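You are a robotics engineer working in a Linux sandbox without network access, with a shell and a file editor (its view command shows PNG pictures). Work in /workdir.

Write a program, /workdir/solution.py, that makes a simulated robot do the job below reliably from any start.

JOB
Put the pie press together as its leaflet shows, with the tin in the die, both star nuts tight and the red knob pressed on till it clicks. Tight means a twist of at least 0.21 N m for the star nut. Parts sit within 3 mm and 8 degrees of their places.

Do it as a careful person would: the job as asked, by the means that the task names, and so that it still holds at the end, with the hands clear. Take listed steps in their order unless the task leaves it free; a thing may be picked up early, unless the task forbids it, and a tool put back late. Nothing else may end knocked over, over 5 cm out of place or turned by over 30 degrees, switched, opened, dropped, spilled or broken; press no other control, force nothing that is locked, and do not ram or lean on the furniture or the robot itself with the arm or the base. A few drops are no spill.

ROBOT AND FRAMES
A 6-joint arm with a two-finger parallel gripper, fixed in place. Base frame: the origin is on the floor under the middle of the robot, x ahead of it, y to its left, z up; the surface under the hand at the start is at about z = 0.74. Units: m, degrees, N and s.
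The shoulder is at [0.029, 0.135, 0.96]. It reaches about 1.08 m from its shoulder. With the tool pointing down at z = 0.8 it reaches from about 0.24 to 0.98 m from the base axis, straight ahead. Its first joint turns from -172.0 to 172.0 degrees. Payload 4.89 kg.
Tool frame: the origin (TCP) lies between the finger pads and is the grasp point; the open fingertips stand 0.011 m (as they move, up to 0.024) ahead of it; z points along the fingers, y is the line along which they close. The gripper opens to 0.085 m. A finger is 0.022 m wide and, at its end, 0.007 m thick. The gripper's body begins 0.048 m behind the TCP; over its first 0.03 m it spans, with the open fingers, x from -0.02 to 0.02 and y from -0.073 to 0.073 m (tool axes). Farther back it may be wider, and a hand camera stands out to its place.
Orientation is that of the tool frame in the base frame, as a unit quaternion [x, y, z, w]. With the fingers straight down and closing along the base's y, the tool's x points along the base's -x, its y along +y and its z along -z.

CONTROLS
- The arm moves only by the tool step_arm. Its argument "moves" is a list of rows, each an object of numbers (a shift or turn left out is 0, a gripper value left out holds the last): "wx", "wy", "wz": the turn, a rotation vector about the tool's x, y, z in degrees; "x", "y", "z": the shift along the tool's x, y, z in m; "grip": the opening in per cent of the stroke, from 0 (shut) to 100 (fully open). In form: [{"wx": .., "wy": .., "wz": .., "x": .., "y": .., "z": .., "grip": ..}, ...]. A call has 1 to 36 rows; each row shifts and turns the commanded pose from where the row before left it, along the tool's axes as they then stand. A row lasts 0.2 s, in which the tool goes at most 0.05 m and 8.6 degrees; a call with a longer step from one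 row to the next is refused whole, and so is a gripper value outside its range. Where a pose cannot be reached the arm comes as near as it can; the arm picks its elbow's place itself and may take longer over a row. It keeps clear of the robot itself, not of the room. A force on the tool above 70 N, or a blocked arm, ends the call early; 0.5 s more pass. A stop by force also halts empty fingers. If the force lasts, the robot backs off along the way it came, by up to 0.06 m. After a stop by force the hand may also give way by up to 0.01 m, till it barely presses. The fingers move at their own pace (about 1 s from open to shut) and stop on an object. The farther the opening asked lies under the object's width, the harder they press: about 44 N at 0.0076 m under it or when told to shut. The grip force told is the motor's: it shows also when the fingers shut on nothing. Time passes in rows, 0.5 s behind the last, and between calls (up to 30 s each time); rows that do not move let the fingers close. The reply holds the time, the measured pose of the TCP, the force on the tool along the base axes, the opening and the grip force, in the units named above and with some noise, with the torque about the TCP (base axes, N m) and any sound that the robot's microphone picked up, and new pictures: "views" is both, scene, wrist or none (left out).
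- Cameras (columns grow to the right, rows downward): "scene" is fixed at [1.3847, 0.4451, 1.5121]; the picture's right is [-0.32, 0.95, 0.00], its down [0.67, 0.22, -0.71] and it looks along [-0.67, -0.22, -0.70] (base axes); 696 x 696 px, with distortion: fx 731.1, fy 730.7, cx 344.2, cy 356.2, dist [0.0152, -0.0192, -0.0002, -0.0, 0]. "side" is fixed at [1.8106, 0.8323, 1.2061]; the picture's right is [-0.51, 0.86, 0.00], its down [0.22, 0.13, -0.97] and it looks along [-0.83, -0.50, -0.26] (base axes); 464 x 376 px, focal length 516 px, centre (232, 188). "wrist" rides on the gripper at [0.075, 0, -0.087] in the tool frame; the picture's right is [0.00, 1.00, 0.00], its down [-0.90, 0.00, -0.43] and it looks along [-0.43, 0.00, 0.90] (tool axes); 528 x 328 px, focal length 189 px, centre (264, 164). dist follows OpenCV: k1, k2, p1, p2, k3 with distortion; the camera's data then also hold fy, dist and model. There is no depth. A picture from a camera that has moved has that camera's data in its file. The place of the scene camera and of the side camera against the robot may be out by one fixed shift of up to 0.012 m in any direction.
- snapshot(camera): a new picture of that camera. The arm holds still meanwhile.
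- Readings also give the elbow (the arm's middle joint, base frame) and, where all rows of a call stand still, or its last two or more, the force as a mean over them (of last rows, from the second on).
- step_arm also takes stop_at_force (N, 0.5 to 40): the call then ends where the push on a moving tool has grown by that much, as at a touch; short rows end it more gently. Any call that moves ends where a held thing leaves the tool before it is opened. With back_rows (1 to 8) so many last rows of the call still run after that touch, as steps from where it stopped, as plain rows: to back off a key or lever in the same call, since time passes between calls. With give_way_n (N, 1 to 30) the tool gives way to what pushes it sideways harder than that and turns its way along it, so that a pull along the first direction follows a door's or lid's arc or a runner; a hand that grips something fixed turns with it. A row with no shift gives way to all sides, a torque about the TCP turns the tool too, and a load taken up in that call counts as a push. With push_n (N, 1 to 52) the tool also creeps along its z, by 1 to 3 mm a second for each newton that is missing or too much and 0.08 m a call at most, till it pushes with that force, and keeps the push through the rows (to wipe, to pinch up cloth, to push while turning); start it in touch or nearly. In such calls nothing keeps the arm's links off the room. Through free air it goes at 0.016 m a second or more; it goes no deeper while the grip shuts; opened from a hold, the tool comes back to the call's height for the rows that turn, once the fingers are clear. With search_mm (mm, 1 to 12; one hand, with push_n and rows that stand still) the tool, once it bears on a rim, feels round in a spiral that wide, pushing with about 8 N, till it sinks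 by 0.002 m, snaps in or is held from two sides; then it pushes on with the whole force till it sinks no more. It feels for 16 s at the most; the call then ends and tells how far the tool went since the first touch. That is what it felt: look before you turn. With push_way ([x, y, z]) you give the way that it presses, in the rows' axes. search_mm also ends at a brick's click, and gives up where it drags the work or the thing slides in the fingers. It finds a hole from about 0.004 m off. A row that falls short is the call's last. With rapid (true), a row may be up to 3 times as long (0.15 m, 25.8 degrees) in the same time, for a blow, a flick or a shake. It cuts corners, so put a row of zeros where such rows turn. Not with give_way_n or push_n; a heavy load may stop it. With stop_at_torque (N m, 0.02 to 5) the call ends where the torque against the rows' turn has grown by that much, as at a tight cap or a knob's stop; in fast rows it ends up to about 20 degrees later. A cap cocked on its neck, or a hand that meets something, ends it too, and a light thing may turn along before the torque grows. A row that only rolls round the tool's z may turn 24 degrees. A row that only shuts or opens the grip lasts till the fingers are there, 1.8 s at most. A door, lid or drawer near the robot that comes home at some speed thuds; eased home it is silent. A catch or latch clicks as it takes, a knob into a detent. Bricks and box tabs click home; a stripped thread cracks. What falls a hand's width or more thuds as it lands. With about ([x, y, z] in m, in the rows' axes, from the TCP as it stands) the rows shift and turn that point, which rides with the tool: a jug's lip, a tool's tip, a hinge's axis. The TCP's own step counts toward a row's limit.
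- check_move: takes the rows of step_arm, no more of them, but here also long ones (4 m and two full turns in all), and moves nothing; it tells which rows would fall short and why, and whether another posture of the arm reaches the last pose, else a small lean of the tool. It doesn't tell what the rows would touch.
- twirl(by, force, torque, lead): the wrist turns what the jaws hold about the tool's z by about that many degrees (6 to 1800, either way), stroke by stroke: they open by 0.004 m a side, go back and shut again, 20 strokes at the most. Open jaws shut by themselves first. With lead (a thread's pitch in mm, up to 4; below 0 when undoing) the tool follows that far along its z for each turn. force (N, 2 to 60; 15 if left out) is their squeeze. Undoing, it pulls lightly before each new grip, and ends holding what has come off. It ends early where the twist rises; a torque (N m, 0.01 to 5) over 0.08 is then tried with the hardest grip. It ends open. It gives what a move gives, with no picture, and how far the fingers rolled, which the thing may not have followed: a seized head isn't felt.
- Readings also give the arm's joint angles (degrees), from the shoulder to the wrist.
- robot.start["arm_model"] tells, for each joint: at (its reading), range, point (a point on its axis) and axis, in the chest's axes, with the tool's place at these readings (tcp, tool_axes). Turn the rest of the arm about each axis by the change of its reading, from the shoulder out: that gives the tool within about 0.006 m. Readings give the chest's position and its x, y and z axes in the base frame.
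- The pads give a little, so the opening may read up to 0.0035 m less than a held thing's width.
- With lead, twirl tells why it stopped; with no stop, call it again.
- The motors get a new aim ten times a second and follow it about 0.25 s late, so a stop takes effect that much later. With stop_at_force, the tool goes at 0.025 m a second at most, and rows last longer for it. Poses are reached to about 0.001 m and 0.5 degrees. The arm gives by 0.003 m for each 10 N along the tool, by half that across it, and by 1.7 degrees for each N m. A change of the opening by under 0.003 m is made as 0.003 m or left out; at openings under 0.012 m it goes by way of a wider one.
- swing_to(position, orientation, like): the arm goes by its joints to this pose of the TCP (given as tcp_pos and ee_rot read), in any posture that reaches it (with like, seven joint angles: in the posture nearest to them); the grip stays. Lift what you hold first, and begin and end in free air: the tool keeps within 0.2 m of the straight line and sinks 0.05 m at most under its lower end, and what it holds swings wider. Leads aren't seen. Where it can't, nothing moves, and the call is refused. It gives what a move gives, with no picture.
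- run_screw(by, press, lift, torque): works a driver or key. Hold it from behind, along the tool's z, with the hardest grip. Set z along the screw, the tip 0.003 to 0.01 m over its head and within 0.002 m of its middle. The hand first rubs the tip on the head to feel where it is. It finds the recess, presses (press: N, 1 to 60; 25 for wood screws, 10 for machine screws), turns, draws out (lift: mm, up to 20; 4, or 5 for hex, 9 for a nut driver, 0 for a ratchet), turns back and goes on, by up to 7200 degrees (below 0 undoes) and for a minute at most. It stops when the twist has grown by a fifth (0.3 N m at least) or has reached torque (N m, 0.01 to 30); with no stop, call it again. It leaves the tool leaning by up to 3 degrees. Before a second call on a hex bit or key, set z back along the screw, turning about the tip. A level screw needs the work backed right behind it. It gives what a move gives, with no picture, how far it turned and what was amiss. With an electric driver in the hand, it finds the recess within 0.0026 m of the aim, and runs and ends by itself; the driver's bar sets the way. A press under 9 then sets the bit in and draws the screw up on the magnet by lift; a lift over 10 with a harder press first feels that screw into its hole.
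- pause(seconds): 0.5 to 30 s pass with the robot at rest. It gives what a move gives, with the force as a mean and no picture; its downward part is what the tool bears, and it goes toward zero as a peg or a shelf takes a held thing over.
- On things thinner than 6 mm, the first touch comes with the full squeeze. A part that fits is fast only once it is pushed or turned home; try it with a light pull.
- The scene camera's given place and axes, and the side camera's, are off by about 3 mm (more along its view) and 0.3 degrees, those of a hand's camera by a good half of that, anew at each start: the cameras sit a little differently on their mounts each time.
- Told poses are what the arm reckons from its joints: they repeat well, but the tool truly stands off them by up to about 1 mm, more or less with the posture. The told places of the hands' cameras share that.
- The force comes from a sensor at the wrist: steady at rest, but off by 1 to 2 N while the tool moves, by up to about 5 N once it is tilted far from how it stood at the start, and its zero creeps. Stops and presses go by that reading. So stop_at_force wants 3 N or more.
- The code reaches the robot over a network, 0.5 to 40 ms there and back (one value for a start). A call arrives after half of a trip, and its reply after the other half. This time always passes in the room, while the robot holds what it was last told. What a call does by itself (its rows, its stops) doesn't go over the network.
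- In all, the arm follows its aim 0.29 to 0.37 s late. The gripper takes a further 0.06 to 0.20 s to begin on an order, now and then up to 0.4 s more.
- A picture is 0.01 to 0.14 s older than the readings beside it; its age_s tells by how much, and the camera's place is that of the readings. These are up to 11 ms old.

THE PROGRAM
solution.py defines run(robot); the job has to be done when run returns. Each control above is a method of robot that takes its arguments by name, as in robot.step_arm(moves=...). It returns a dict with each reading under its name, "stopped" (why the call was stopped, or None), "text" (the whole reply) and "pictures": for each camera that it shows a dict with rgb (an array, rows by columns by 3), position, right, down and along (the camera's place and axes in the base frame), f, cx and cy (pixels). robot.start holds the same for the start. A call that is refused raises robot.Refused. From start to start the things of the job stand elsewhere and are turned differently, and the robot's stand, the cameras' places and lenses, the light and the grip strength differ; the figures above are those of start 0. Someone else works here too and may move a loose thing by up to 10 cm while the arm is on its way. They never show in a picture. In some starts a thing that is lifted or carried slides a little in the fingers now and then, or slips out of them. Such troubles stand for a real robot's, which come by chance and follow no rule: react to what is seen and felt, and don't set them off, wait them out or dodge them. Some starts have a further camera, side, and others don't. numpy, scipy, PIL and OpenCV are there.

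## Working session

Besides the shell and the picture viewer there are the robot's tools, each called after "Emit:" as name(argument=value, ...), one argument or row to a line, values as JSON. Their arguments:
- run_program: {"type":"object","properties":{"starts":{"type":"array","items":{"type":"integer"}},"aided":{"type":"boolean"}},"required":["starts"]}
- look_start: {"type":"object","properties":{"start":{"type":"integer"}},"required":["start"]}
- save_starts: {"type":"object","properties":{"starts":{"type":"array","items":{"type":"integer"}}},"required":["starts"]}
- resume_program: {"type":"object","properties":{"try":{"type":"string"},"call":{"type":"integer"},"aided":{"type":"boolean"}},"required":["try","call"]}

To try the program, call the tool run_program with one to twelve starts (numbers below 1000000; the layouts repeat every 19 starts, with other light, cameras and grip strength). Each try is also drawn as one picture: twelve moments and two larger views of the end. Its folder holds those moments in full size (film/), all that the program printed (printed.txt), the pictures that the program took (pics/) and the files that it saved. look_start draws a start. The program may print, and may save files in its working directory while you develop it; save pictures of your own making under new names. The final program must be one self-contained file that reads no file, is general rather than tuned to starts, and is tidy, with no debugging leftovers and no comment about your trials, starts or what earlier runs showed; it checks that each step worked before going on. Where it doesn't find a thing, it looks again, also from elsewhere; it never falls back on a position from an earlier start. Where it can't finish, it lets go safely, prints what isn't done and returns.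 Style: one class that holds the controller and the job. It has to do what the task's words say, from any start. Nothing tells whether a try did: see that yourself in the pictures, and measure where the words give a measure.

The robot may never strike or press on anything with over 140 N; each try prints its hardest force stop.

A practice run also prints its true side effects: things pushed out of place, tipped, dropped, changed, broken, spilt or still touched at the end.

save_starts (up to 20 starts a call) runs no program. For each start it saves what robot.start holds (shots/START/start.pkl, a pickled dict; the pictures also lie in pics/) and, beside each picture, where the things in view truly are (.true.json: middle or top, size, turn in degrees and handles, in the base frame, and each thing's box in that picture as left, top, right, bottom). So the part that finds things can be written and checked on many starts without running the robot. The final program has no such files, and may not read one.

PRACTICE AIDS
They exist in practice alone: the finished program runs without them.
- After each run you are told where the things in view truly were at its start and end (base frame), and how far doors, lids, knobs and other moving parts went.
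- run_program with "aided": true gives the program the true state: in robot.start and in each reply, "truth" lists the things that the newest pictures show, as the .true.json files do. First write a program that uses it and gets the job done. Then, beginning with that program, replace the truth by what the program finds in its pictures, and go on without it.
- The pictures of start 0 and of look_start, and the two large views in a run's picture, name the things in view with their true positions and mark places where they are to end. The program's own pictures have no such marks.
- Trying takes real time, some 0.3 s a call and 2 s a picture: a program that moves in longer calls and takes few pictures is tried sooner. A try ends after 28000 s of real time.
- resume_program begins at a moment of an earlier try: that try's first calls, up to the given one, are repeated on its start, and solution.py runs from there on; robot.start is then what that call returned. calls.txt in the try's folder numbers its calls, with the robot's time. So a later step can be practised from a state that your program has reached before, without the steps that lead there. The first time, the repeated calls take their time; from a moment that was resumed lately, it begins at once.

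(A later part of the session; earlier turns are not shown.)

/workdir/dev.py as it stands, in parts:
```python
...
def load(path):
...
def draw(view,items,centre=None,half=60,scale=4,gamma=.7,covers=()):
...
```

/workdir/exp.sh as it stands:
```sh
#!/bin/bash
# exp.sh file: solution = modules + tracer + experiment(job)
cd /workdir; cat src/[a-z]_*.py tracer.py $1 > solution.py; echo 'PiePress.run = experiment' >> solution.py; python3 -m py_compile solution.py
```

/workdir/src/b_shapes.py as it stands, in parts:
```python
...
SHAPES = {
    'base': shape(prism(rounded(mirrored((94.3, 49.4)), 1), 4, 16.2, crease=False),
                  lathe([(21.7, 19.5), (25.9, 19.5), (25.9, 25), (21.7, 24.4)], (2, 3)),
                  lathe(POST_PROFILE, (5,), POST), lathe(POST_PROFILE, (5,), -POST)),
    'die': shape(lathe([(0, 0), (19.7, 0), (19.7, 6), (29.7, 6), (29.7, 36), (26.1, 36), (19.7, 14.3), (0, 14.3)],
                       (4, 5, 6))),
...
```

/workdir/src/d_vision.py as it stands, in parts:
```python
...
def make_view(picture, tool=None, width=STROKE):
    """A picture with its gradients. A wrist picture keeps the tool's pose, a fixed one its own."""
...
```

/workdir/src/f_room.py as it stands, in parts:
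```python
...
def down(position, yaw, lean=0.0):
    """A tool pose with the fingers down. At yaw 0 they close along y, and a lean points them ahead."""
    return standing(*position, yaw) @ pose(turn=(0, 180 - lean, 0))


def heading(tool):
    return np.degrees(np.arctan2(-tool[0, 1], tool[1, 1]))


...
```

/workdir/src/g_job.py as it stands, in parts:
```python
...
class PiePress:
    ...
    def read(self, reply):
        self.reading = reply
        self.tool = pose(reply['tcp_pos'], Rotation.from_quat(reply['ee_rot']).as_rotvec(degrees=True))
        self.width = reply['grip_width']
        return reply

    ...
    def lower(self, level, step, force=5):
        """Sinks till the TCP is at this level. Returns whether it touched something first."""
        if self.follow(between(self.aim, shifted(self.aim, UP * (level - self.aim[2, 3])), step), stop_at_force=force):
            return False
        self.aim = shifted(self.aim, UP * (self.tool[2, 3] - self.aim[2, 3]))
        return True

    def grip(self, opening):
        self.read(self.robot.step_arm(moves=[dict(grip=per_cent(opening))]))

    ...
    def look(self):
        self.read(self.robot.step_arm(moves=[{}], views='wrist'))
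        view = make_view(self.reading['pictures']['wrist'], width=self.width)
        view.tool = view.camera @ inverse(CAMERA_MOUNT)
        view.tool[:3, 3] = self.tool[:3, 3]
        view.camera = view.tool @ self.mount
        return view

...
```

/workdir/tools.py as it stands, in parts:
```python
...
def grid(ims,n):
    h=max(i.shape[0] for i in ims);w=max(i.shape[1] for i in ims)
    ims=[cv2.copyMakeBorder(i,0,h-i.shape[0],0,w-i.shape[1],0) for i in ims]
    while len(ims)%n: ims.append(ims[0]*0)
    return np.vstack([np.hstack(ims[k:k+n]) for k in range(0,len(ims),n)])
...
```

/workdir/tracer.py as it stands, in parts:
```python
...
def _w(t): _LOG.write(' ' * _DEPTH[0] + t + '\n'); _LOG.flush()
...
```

Emit:
resume_program(
  try="009_start1",
  call=204,
  aided=true,
)

```text
start 1: the program ran to its end; ended at 526 s after 8 calls; force stops 0; side effects: none; picture: runs/010_start1/film.png
truly, at the start (base frame, m): pie press base middle [0.669, 0.185, 0.81], turned -177.0 degrees; bottom die middle [0.645, 0.053, 0.758], turned 78.0 degrees; party pie tin middle [0.848, 0.04, 0.751], turned 79.0 degrees; crimping plate middle [0.802, 0.312, 0.756], turned -170.0 degrees; top punch middle [0.457, 0.044, 0.802], turned -55.0 degrees; crosshead middle [0.581, 0.341, 0.748], turned 179.0 degrees; guide bush middle [0.712, 0.393, 0.751], turned 150.0 degrees; stop collar middle [0.561, 0.092, 0.746], turned 132.0 degrees; spacer sleeve middle [0.806, 0.107, 0.761], turned -48.0 degrees; spacer sleeve middle [0.871, 0.135, 0.761], turned -65.0 degrees; star nut middle [0.437, 0.376, 0.748], turned -127.0 degrees; star nut middle [0.512, 0.23, 0.748], turned 70.0 degrees; palm knob middle [0.634, 0.283, 0.757], turned 105.0 degrees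; plate rest middle [0.802, 0.312, 0.746], turned -170.0 degrees; pie press leaflet middle [0.713, -0.124, 0.873], turned 178.0 degrees
truly, at the end (base frame, m): pie press base middle [0.669, 0.185, 0.81], turned -177.0 degrees; bottom die middle [0.669, 0.185, 0.777], turned 51.0 degrees; party pie tin middle [0.669, 0.185, 0.784], turned 82.0 degrees; crimping plate middle [0.669, 0.185, 0.799], turned -177.0 degrees; top punch middle [0.669, 0.186, 0.837], turned -36.0 degrees; crosshead middle [0.669, 0.186, 0.854], turned -177.0 degrees; guide bush middle [0.669, 0.186, 0.861], turned 153.0 degrees; stop collar middle [0.561, 0.092, 0.746], turned 132.0 degrees; spacer sleeve middle [0.74, 0.188, 0.824], turned -45.0 degrees; spacer sleeve middle [0.597, 0.181, 0.824], turned -64.0 degrees; star nut middle [0.437, 0.376, 0.748], turned -127.0 degrees; star nut middle [0.74, 0.189, 0.871], turned -86.0 degrees; palm knob middle [0.634, 0.283, 0.757], turned 105.0 degrees; plate rest middle [0.802, 0.312, 0.746], turned -170.0 degrees; white pastry box lid flap middle [1.012, 0.235, 0.741], turned to 0.0 degrees (shut 90.0, open 0.0); pie press leaflet middle [0.713, -0.124, 0.873], turned 178.0 degrees
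truly, parts that move: white pastry box lid flap turns from 90 (shut) to 0 (open) degrees: 0 at the start, 0 to 0 on the way, 0 at the end; white pastry box lid turns from 90 (shut) to 0 (open) degrees: 0 at the start, 0 to 0 on the way, 0 at the end; white pastry box right lid wing turns from 90 (shut) to 0 (open) degrees: 0 at the start, 0 to 0 on the way, 0 at the end; white pastry box left lid wing turns from 90 (shut) to 0 (open) degrees: 0 at the start, 0 to 0 on the way, 0 at the end
```

```bash
cd /workdir; cat $(ls -d runs/* | tail -1)/log.txt | cut -c1-500
```

```text
#1 t383 st13,force=5 <738.5 188.1 909.4 h3.6 l0.2> F(0.3 0.0 1.0) M(0.01 0.02 0.01) w32.0 g34 stopped in row 7: FORCE, as far along as the tool got
#2 t387 st5,ush_n=8,ch_mm=3 <740.6 188.5 898.7 h3.6 l0.4> F(0.5 0.1 6.3) M(-0.07 -0.03 0.03) w32.0 g34 the tool went since the first touch: [0.0022, 0.0006, -0.0106] | stopped in row 5: it sank and bears again, or is held from two sides; the commanded pose is now the measured one
clock: 387.1
tcp_pos: [0.7406, 0.1885, 0.8987]
ee_rot: [-0.031, 1.0, 0.001, 0.003]
ft_force: [0.3, 0.5, 1.4]
mean force: [0.45, 0.06, 6.32]
moment: [-0.07, -0.03, 0.03]
grip_width: 0.032
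grip_force: 34.3
joint angles: [4.5, 34.2, 0.0, 81.7, 116.4, 89.9, 0.9]
elbow: [0.298, 0.026, 1.311]
joints allow a turn about the tool's z of: [170.0, -170.0]
the tool went since the first touch: [0.0022, 0.0006, -0.0106]
chest position: [-0.0002, -0.0001, 0.9599]
chest axes: [[1.0, 0.0, 0.0], [0.0, 1.0, 0.0], [0.0, 0.0, 1.0]]
stopped in row 5: it sank and bears again, or is held from two sides; the commanded pose is now the measured one
#3 t388 pa <740.6 188.5 898.7 h3.6 l0.5> F(0.3 0.2 0.7) M(-0.04 -0.02 0.02) w32.0 g34 
V0 #4 <740.6 188.5 898.7 h3.6 l0.5> 
[('pie press base', [0.669, 0.185, 0.81], [0.74, 0.88], -177.0, 0), ('star nut', [0.437, 0.376, 0.748], [0.74, 0.756], -127.0, 0), ('star nut', [0.74, 0.189, 0.877], [0.869, 0.885], 63.0, 0)]
#5 t457 twby=1800,force=15,orque=0.35,lead=1.25 <739.8 188.1 895.2 h-146.4 l0.6> F(0.2 0.1 0.8) M(-0.01 0.03 0.01) w48.0 g0 fingers rolled: 1050.0 | strokes: 7
V1 #6 <739.8 188.1 895.2 h-146.4 l0.6> 
[('pie press base', [0.669, 0.185, 0.81], [0.74, 0.88], -177.0, 0), ('star nut', [0.437, 0.376, 0.748], [0.74, 0.756], -127.0, 0), ('star nut', [0.74, 0.189, 0.874], [0.866, 0.882], 94.0, 0)]
#7 t525 twby=1800,force=15,orque=0.35,lead=1.25 <741.5 188.5 892.0 h-145.8 l0.1> F(-0.5 -0.4 0.6) M(0.03 -0.02 0.00) w47.6 g0 fingers rolled: 900.0 | strokes: 6
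V2 #8 <741.5 188.5 892.0 h-145.8 l0.2> 
[('pie press base', [0.669, 0.185, 0.81], [0.74, 0.88], -177.0, 0), ('star nut', [0.437, 0.376, 0.748], [0.74, 0.756], -127.0, 0), ('star nut', [0.74, 0.189, 0.871], [0.863, 0.879], -86.0, 0)]
END real 374 s
```

```bash
cd /workdir
cat > x1.py <<'E'
def experiment(j):
    r=j.robot
    def nut():
        j.look(); _w(str([(t['name'],t['centre'],t.get('foot_top_z'),t['yaw'],t.get('tilt')) for t in r.truth if t['name'] in('star nut','pie press base') and t['centre'][0]>.6]))
    j.lower(j.aim[2,3]-.018,.0015)
    j.read(r.step_arm(moves=[{}]*5,push_n=8,search_mm=3)); j.aim=j.tool
    j.aim=down(j.tool[:3,3],heading(j.tool))
    def roll(a,lead,**k):
        n=int(np.ceil(abs(a)/23))
        j.read(r.step_arm(moves=[dict(wz=a/n)]*n if not lead else [dict(wz=a/n,z=a/n/360*lead)]*n,**k))
    try:
        roll(160,.00125,stop_at_torque=.1)
    except r.Refused as e: _w('refused '+str(e)); roll(160,0,stop_at_torque=.1)
    for k in range(5):
        j.grip(.040); roll(-322,0); j.grip(.028)
        try: roll(322,.00125,stop_at_torque=.1)
        except r.Refused as e: roll(322,0,stop_at_torque=.1); j.read(r.step_arm(moves=[dict(z=.0011)]))
        if k in(0,4): nut()
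        if j.reading['stopped']: break
    for tq in (.3,.45,.7,1.0):
        j.read(r.twirl(by=720,force=15,torque=tq,lead=1.25)); nut()
E
./exp.sh x1.py
```

```text
(no output)
```

Emit:
resume_program(
  try="009_start1",
  call=204,
  aided=true,
)

```text
start 1: the program ran to its end; ended at 622 s after 33 calls; force stops 0; side effects: none; picture: runs/011_start1/film.png
truly, at the start (base frame, m): pie press base middle [0.669, 0.185, 0.81], turned -177.0 degrees; bottom die middle [0.645, 0.053, 0.758], turned 78.0 degrees; party pie tin middle [0.848, 0.04, 0.751], turned 79.0 degrees; crimping plate middle [0.802, 0.312, 0.756], turned -170.0 degrees; top punch middle [0.457, 0.044, 0.802], turned -55.0 degrees; crosshead middle [0.581, 0.341, 0.748], turned 179.0 degrees; guide bush middle [0.712, 0.393, 0.751], turned 150.0 degrees; stop collar middle [0.561, 0.092, 0.746], turned 132.0 degrees; spacer sleeve middle [0.806, 0.107, 0.761], turned -48.0 degrees; spacer sleeve middle [0.871, 0.135, 0.761], turned -65.0 degrees; star nut middle [0.437, 0.376, 0.748], turned -127.0 degrees; star nut middle [0.512, 0.23, 0.748], turned 70.0 degrees; palm knob middle [0.634, 0.283, 0.757], turned 105.0 degrees; plate rest middle [0.802, 0.312, 0.746], turned -170.0 degrees; pie press leaflet middle [0.713, -0.124, 0.873], turned 178.0 degrees
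truly, at the end (base frame, m): pie press base middle [0.669, 0.185, 0.81], turned -177.0 degrees; bottom die middle [0.669, 0.185, 0.777], turned 51.0 degrees; crimping plate middle [0.669, 0.185, 0.799], turned -177.0 degrees; top punch middle [0.669, 0.186, 0.837], turned -37.0 degrees; crosshead middle [0.669, 0.185, 0.854], turned -177.0 degrees; guide bush middle [0.669, 0.186, 0.861], turned 154.0 degrees; stop collar middle [0.561, 0.092, 0.746], turned 132.0 degrees; spacer sleeve middle [0.74, 0.188, 0.823], turned -45.0 degrees; spacer sleeve middle [0.597, 0.181, 0.827], turned -64.0 degrees; star nut middle [0.437, 0.376, 0.748], turned -127.0 degrees; star nut middle [0.74, 0.189, 0.869], turned 158.0 degrees; palm knob middle [0.634, 0.283, 0.757], turned 105.0 degrees; plate rest middle [0.802, 0.312, 0.746], turned -170.0 degrees; white pastry box lid flap middle [1.012, 0.235, 0.741], turned to 0.0 degrees (shut 90.0, open 0.0); pie press leaflet middle [0.713, -0.124, 0.873], turned 178.0 degrees; white pastry box left lid wing middle [1.107, 0.138, 0.741], turned to 0.0 degrees (shut 90.0, open 0.0)
truly, parts that move: white pastry box lid flap turns from 90 (shut) to 0 (open) degrees: 0 at the start, 0 to 0 on the way, 0 at the end; white pastry box left lid wing turns from 90 (shut) to 0 (open) degrees: 0 at the start, 0 to 0 on the way, 0 at the end
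```

```bash
cd /workdir; cat $(ls -d runs/* | tail -1)/log.txt | cut -c1-400
```

```text
#1 t383 st13,force=5 <738.5 187.8 909.4 h3.6 l0.2> F(0.3 0.0 1.0) M(0.01 0.02 0.01) w32.0 g34 stopped in row 7: FORCE, as far along as the tool got
#2 t387 st5,ush_n=8,ch_mm=3 <740.5 188.5 898.8 h3.6 l0.5> F(0.5 0.1 6.3) M(-0.07 -0.03 0.03) w32.0 g34 the tool went since the first touch: [0.0022, 0.0006, -0.0106] | stopped in row 5: it sank and bears again, or is held from two sides; the commanded pose is now the measured one
#3 t389 st7,orque=0.1 <740.3 188.3 898.2 h-156.3 l0.4> F(-4.4 0.1 0.8) M(-0.29 -0.14 0.04) w32.0 g35 
#4 t390 st1 <740.3 188.3 898.3 h-156.3 l0.4> F(-1.0 0.0 0.5) M(-0.02 -0.04 0.01) w40.8 g0 
#5 t394 st14 <741.1 188.6 898.0 h165.6 l0.5> F(0.1 0.1 0.1) M(-0.02 0.01 0.00) w40.8 g0 
#6 t395 st1 <741.1 188.4 898.1 h165.8 l0.4> F(0.1 -0.5 0.3) M(-0.02 0.05 0.00) w31.6 g18 
#7 t400 st14,orque=0.1 <740.8 188.5 897.1 h-156.5 l0.6> F(0.4 0.4 1.1) M(-0.02 -0.05 0.03) w31.6 g17 
V0 #8 <740.8 188.5 897.1 h-156.4 l0.6> 
[('pie press base', [0.669, 0.185, 0.81], [0.74, 0.88], -177.0, 0), ('star nut', [0.74, 0.189, 0.876], [0.868, 0.884], -58.0, 0)]
#9 t402 st1 <740.8 188.5 897.1 h-156.5 l0.6> F(0.0 0.2 0.5) M(0.00 -0.04 0.00) w40.8 g0 
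#10 t406 st14 <741.1 188.7 897.0 h165.5 l0.4> F(0.5 0.3 0.1) M(-0.05 0.07 0.00) w40.8 g0 
#11 t407 st1 <741.0 188.2 897.1 h165.5 l0.3> F(0.4 -0.3 0.0) M(-0.06 0.07 0.01) w31.2 g17 
#12 t411 st14,orque=0.1 <740.8 188.8 895.7 h-156.7 l0.6> F(0.1 0.3 2.7) M(-0.03 -0.05 0.03) w31.2 g18 
#13 t412 st1 <740.6 188.7 895.4 h-156.6 l0.6> F(-0.3 0.2 0.7) M(-0.02 -0.07 -0.01) w40.4 g0 
#14 t415 st14 <740.5 188.8 895.2 h165.8 l0.5> F(-0.1 -0.8 0.4) M(0.11 -0.03 0.00) w40.4 g0 
#15 t416 st1 <740.4 188.5 895.2 h165.8 l0.4> F(-0.3 -0.8 0.4) M(0.05 -0.07 0.00) w31.6 g17 
#16 t420 st14,orque=0.1 <740.5 188.4 893.8 h-156.5 l0.6> F(0.5 0.6 0.6) M(-0.06 0.00 0.04) w31.6 g17 
#17 t422 st1 <740.4 188.4 893.8 h-156.5 l0.6> F(0.2 0.4 0.7) M(-0.06 0.02 0.00) w40.0 g0 
#18 t425 st14 <740.5 188.7 893.1 h165.6 l0.4> F(0.3 0.0 0.5) M(0.01 0.03 -0.01) w40.0 g0 
#19 t426 st1 <740.4 188.5 893.2 h165.6 l0.4> F(0.3 -0.2 0.6) M(-0.03 0.02 -0.01) w32.0 g18 
#20 t431 st14,orque=0.1 <740.4 188.5 892.4 h-156.3 l0.6> F(-0.3 0.6 0.4) M(-0.13 -0.11 0.03) w32.0 g18 
#21 t432 st1 <740.4 188.5 892.4 h-156.3 l0.6> F(-0.2 0.4 0.3) M(-0.09 -0.03 0.00) w40.0 g0 
#22 t436 st14 <740.6 188.7 892.2 h165.8 l0.6> F(0.0 0.1 0.8) M(-0.02 -0.03 0.00) w40.0 g0 
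#23 t437 st1 <740.6 188.4 892.3 h165.8 l0.5> F(-0.1 -0.1 1.0) M(-0.08 -0.03 -0.01) w31.6 g17 
#24 t442 st14,orque=0.1 <740.4 188.5 891.4 h-156.5 l0.7> F(-0.5 0.2 0.4) M(0.01 -0.07 0.03) w31.2 g18 
V1 #25 <740.4 188.5 891.4 h-156.4 l0.7> 
[('pie press base', [0.669, 0.185, 0.81], [0.74, 0.88], -177.0, 0), ('star nut', [0.74, 0.189, 0.871], [0.863, 0.879], 95.0, 0)]
#26 t508 twby=720,force=15,orque=0.3,lead=1.25 <740.3 188.8 890.0 h-138.5 l0.4> F(0.0 0.4 -0.1) M(-0.08 -0.01 -0.01) w46.8 g0 fingers rolled: 512.0 | strokes: 6 | stopped: the twist at the wrist rose to the torque asked for
V2 #27 <740.3 188.8 890.0 h-138.6 l0.4> 
[('pie press base', [0.669, 0.185, 0.81], [0.74, 0.88], -177.0, 0), ('star nut', [0.74, 0.189, 0.869], [0.861, 0.877], -143.0, 0)]
#28 t537 twby=720,force=15,orque=0.45,lead=1.25 <740.3 188.5 890.1 h-80.9 l0.2> F(-0.4 -0.2 0.4) M(0.04 -0.08 -0.01) w47.6 g0 fingers rolled: 137.0 | strokes: 3 | stopped: the twist at the wrist rose to the torque asked for
V3 #29 <740.3 188.5 890.1 h-80.9 l0.2> 
[('pie press base', [0.669, 0.185, 0.81], [0.74, 0.88], -177.0, 0), ('star nut', [0.74, 0.189, 0.869], [0.861, 0.877], 160.0, 0)]
#30 t554 twby=720,force=15,orque=0.7,lead=1.25 <740.6 188.9 890.3 h-132.7 l0.2> F(-0.2 -0.2 0.2) M(0.04 -0.06 0.01) w47.6 g0 fingers rolled: 33.0 | strokes: 2 | stopped: the twist at the wrist rose to the torque asked for
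V4 #31 <740.6 188.9 890.3 h-132.7 l0.2> 
[('pie press base', [0.669, 0.185, 0.81], [0.74, 0.88], -177.0, 0), ('star nut', [0.74, 0.189, 0.869], [0.861, 0.877], 159.0, 0)]
#32 t621 twby=720,force=15,orque=1,lead=1.25 <740.4 188.4 890.7 h-19.9 l0.5> F(0.8 0.4 -0.1) M(-0.06 0.10 -0.01) w46.8 g0 fingers rolled: 396.0 | strokes: 6 | stopped: it turns too hard, or the strokes slip, at about 0.77 N m
V5 #33 <740.4 188.4 890.7 h-19.9 l0.5> 
[('pie press base', [0.669, 0.185, 0.81], [0.74, 0.88], -177.0, 0), ('star nut', [0.74, 0.189, 0.869], [0.861, 0.877], 158.0, 0)]
END real 677 s
```

```bash
cd /workdir
grep "^pick\|fit  ->\|refine [^b]\|refine bush" runs/009_start1/log.txt | sed -e 's/^ *//' | awk '/^pick/{printf "\n%s:",$2; next} /^refine/{printf " r%s/%s",substr($(NF-1),1,4),$NF; next} {gsub(/[\[\](),]/,""); printf " [%.1f %.1f %.1f s%.2f]",$3*1000,$5*1000,$6,$8}'
```

```text
 [0.6 -0.3 -0.0 s-0.00]
die: r0.85/262) r0.78/246) r0.76/207) [0.7 -1.0 0.2 s0.78] [0.8 -1.0 0.2 s0.79] [0.9 -1.1 0.2 s0.75]
tin: r0.72/182) r0.56/200) r0.54/184) [-1.0 2.8 -1.5 s0.68] [-1.0 2.6 -1.3 s0.76] [-1.4 2.7 -0.8 s0.74]
plate: r0.78/346) r0.74/265) r0.74/237) [-0.1 0.1 0.1 s0.75] [-0.6 -0.1 0.8 s0.67] [0.9 0.1 -2.0 s0.66]
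punch: r0.72/240) r0.76/161) r0.77/123) [1.2 0.2 -1.2 s0.85] [1.1 0.5 -1.2 s0.91] [0.5 -0.2 -0.5 s0.78]
sleeve: r0.83/132) r0.74/114) r0.83/59) [0.1 -0.6 0.4 s0.83] [-0.4 -0.3 0.7 s0.83] [1.2 -1.4 -0.8 s0.83]
sleeve: r0.84/132) r0.77/118) r0.83/61) [0.3 -0.6 0.0 s0.84] [0.7 -0.9 -0.4 s0.80] [-0.1 -0.3 0.2 s0.80]
crosshead: r0.67/262) r0.72/191) r0.69/162) [-0.3 0.6 1.3 s0.71] [0.2 -0.3 -0.2 s0.78] [0.1 0.3 -0.1 s0.72]
bush: r0.80/132) r0.74/137) r0.68/102) [-0.0 -0.3 0.7 s0.69] [-0.3 0.1 0.3 s0.71] [-0.4 0.5 -0.0 s0.65]
nut: r0.80/121) r0.71/115) r0.72/96) [-0.2 0.2 0.4 s0.73] [-0.8 0.3 1.3 s0.72] [-0.1 1.0 -1.5 s0.65]
nut: r0.77/121) r0.61/109) r0.53/97) [0.7 -0.6 -0.7 s0.52] [-0.8 0.6 0.1 s0.66] [-0.6 -0.4 0.9 s0.63]
collar: r0.87/124) r0.61/122) r0.69/76) [0.2 0.3 -1.8 s0.75] [0.2 1.0 -2.9 s0.67] [0.4 -0.0 -2.2 s0.62]
knob: r0.84/80) r0.76/99) r0.72/71) [0.8 -1.7 1.0 s0.90] [0.1 -0.4 0.0 s0.78] [0.2 -0.5 -0.6 s0.84]
```

```bash
cd /workdir && cat >> dev.py <<'E'
def views_of(run):
    out=[]
    for d in pickle.load(open(f'/workdir/runs/{run}/views.pkl','rb')):
        p=dict(d['pic']); p['rgb']=cv2.imdecode(d['jpg'],1)
        v=make_view(p,d['tool'],d['width']); v.camera=d['tool']@d['mount']; v.raw=p['rgb']; v.d=d; out.append(v)
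    return out
E
cat > t9.py <<'E'
from dev import *
V=views_of('009_start1'); ims=[]
for k in (13,22,31,40,49,67,76,85,113,122):
    v=V[k]; kind,hold=v.d['held']; P=v.tool@hold
    ims.append(draw(v,[(SHAPES[kind],P)],P[:3,3],60,3))
for k in (17,26,35,44,53,71,80,94,117,126):
    v=V[k]; n=len([1 for a,b in v.d['things'] if np.hypot(*(b[:2,3]-v.d['base'][:2,3]))<.08])-1; kind,P=v.d['things'][n]
    ims.append(draw(v,[(SHAPES[kind],P)],P[:3,3],60,3,covers=[(SHAPES[a],b) for a,b in v.d['things'][:n]]))
cv2.imwrite('v/a.png',grid(ims,5))
E
python3 t9.py
```

```text
(no output)
```

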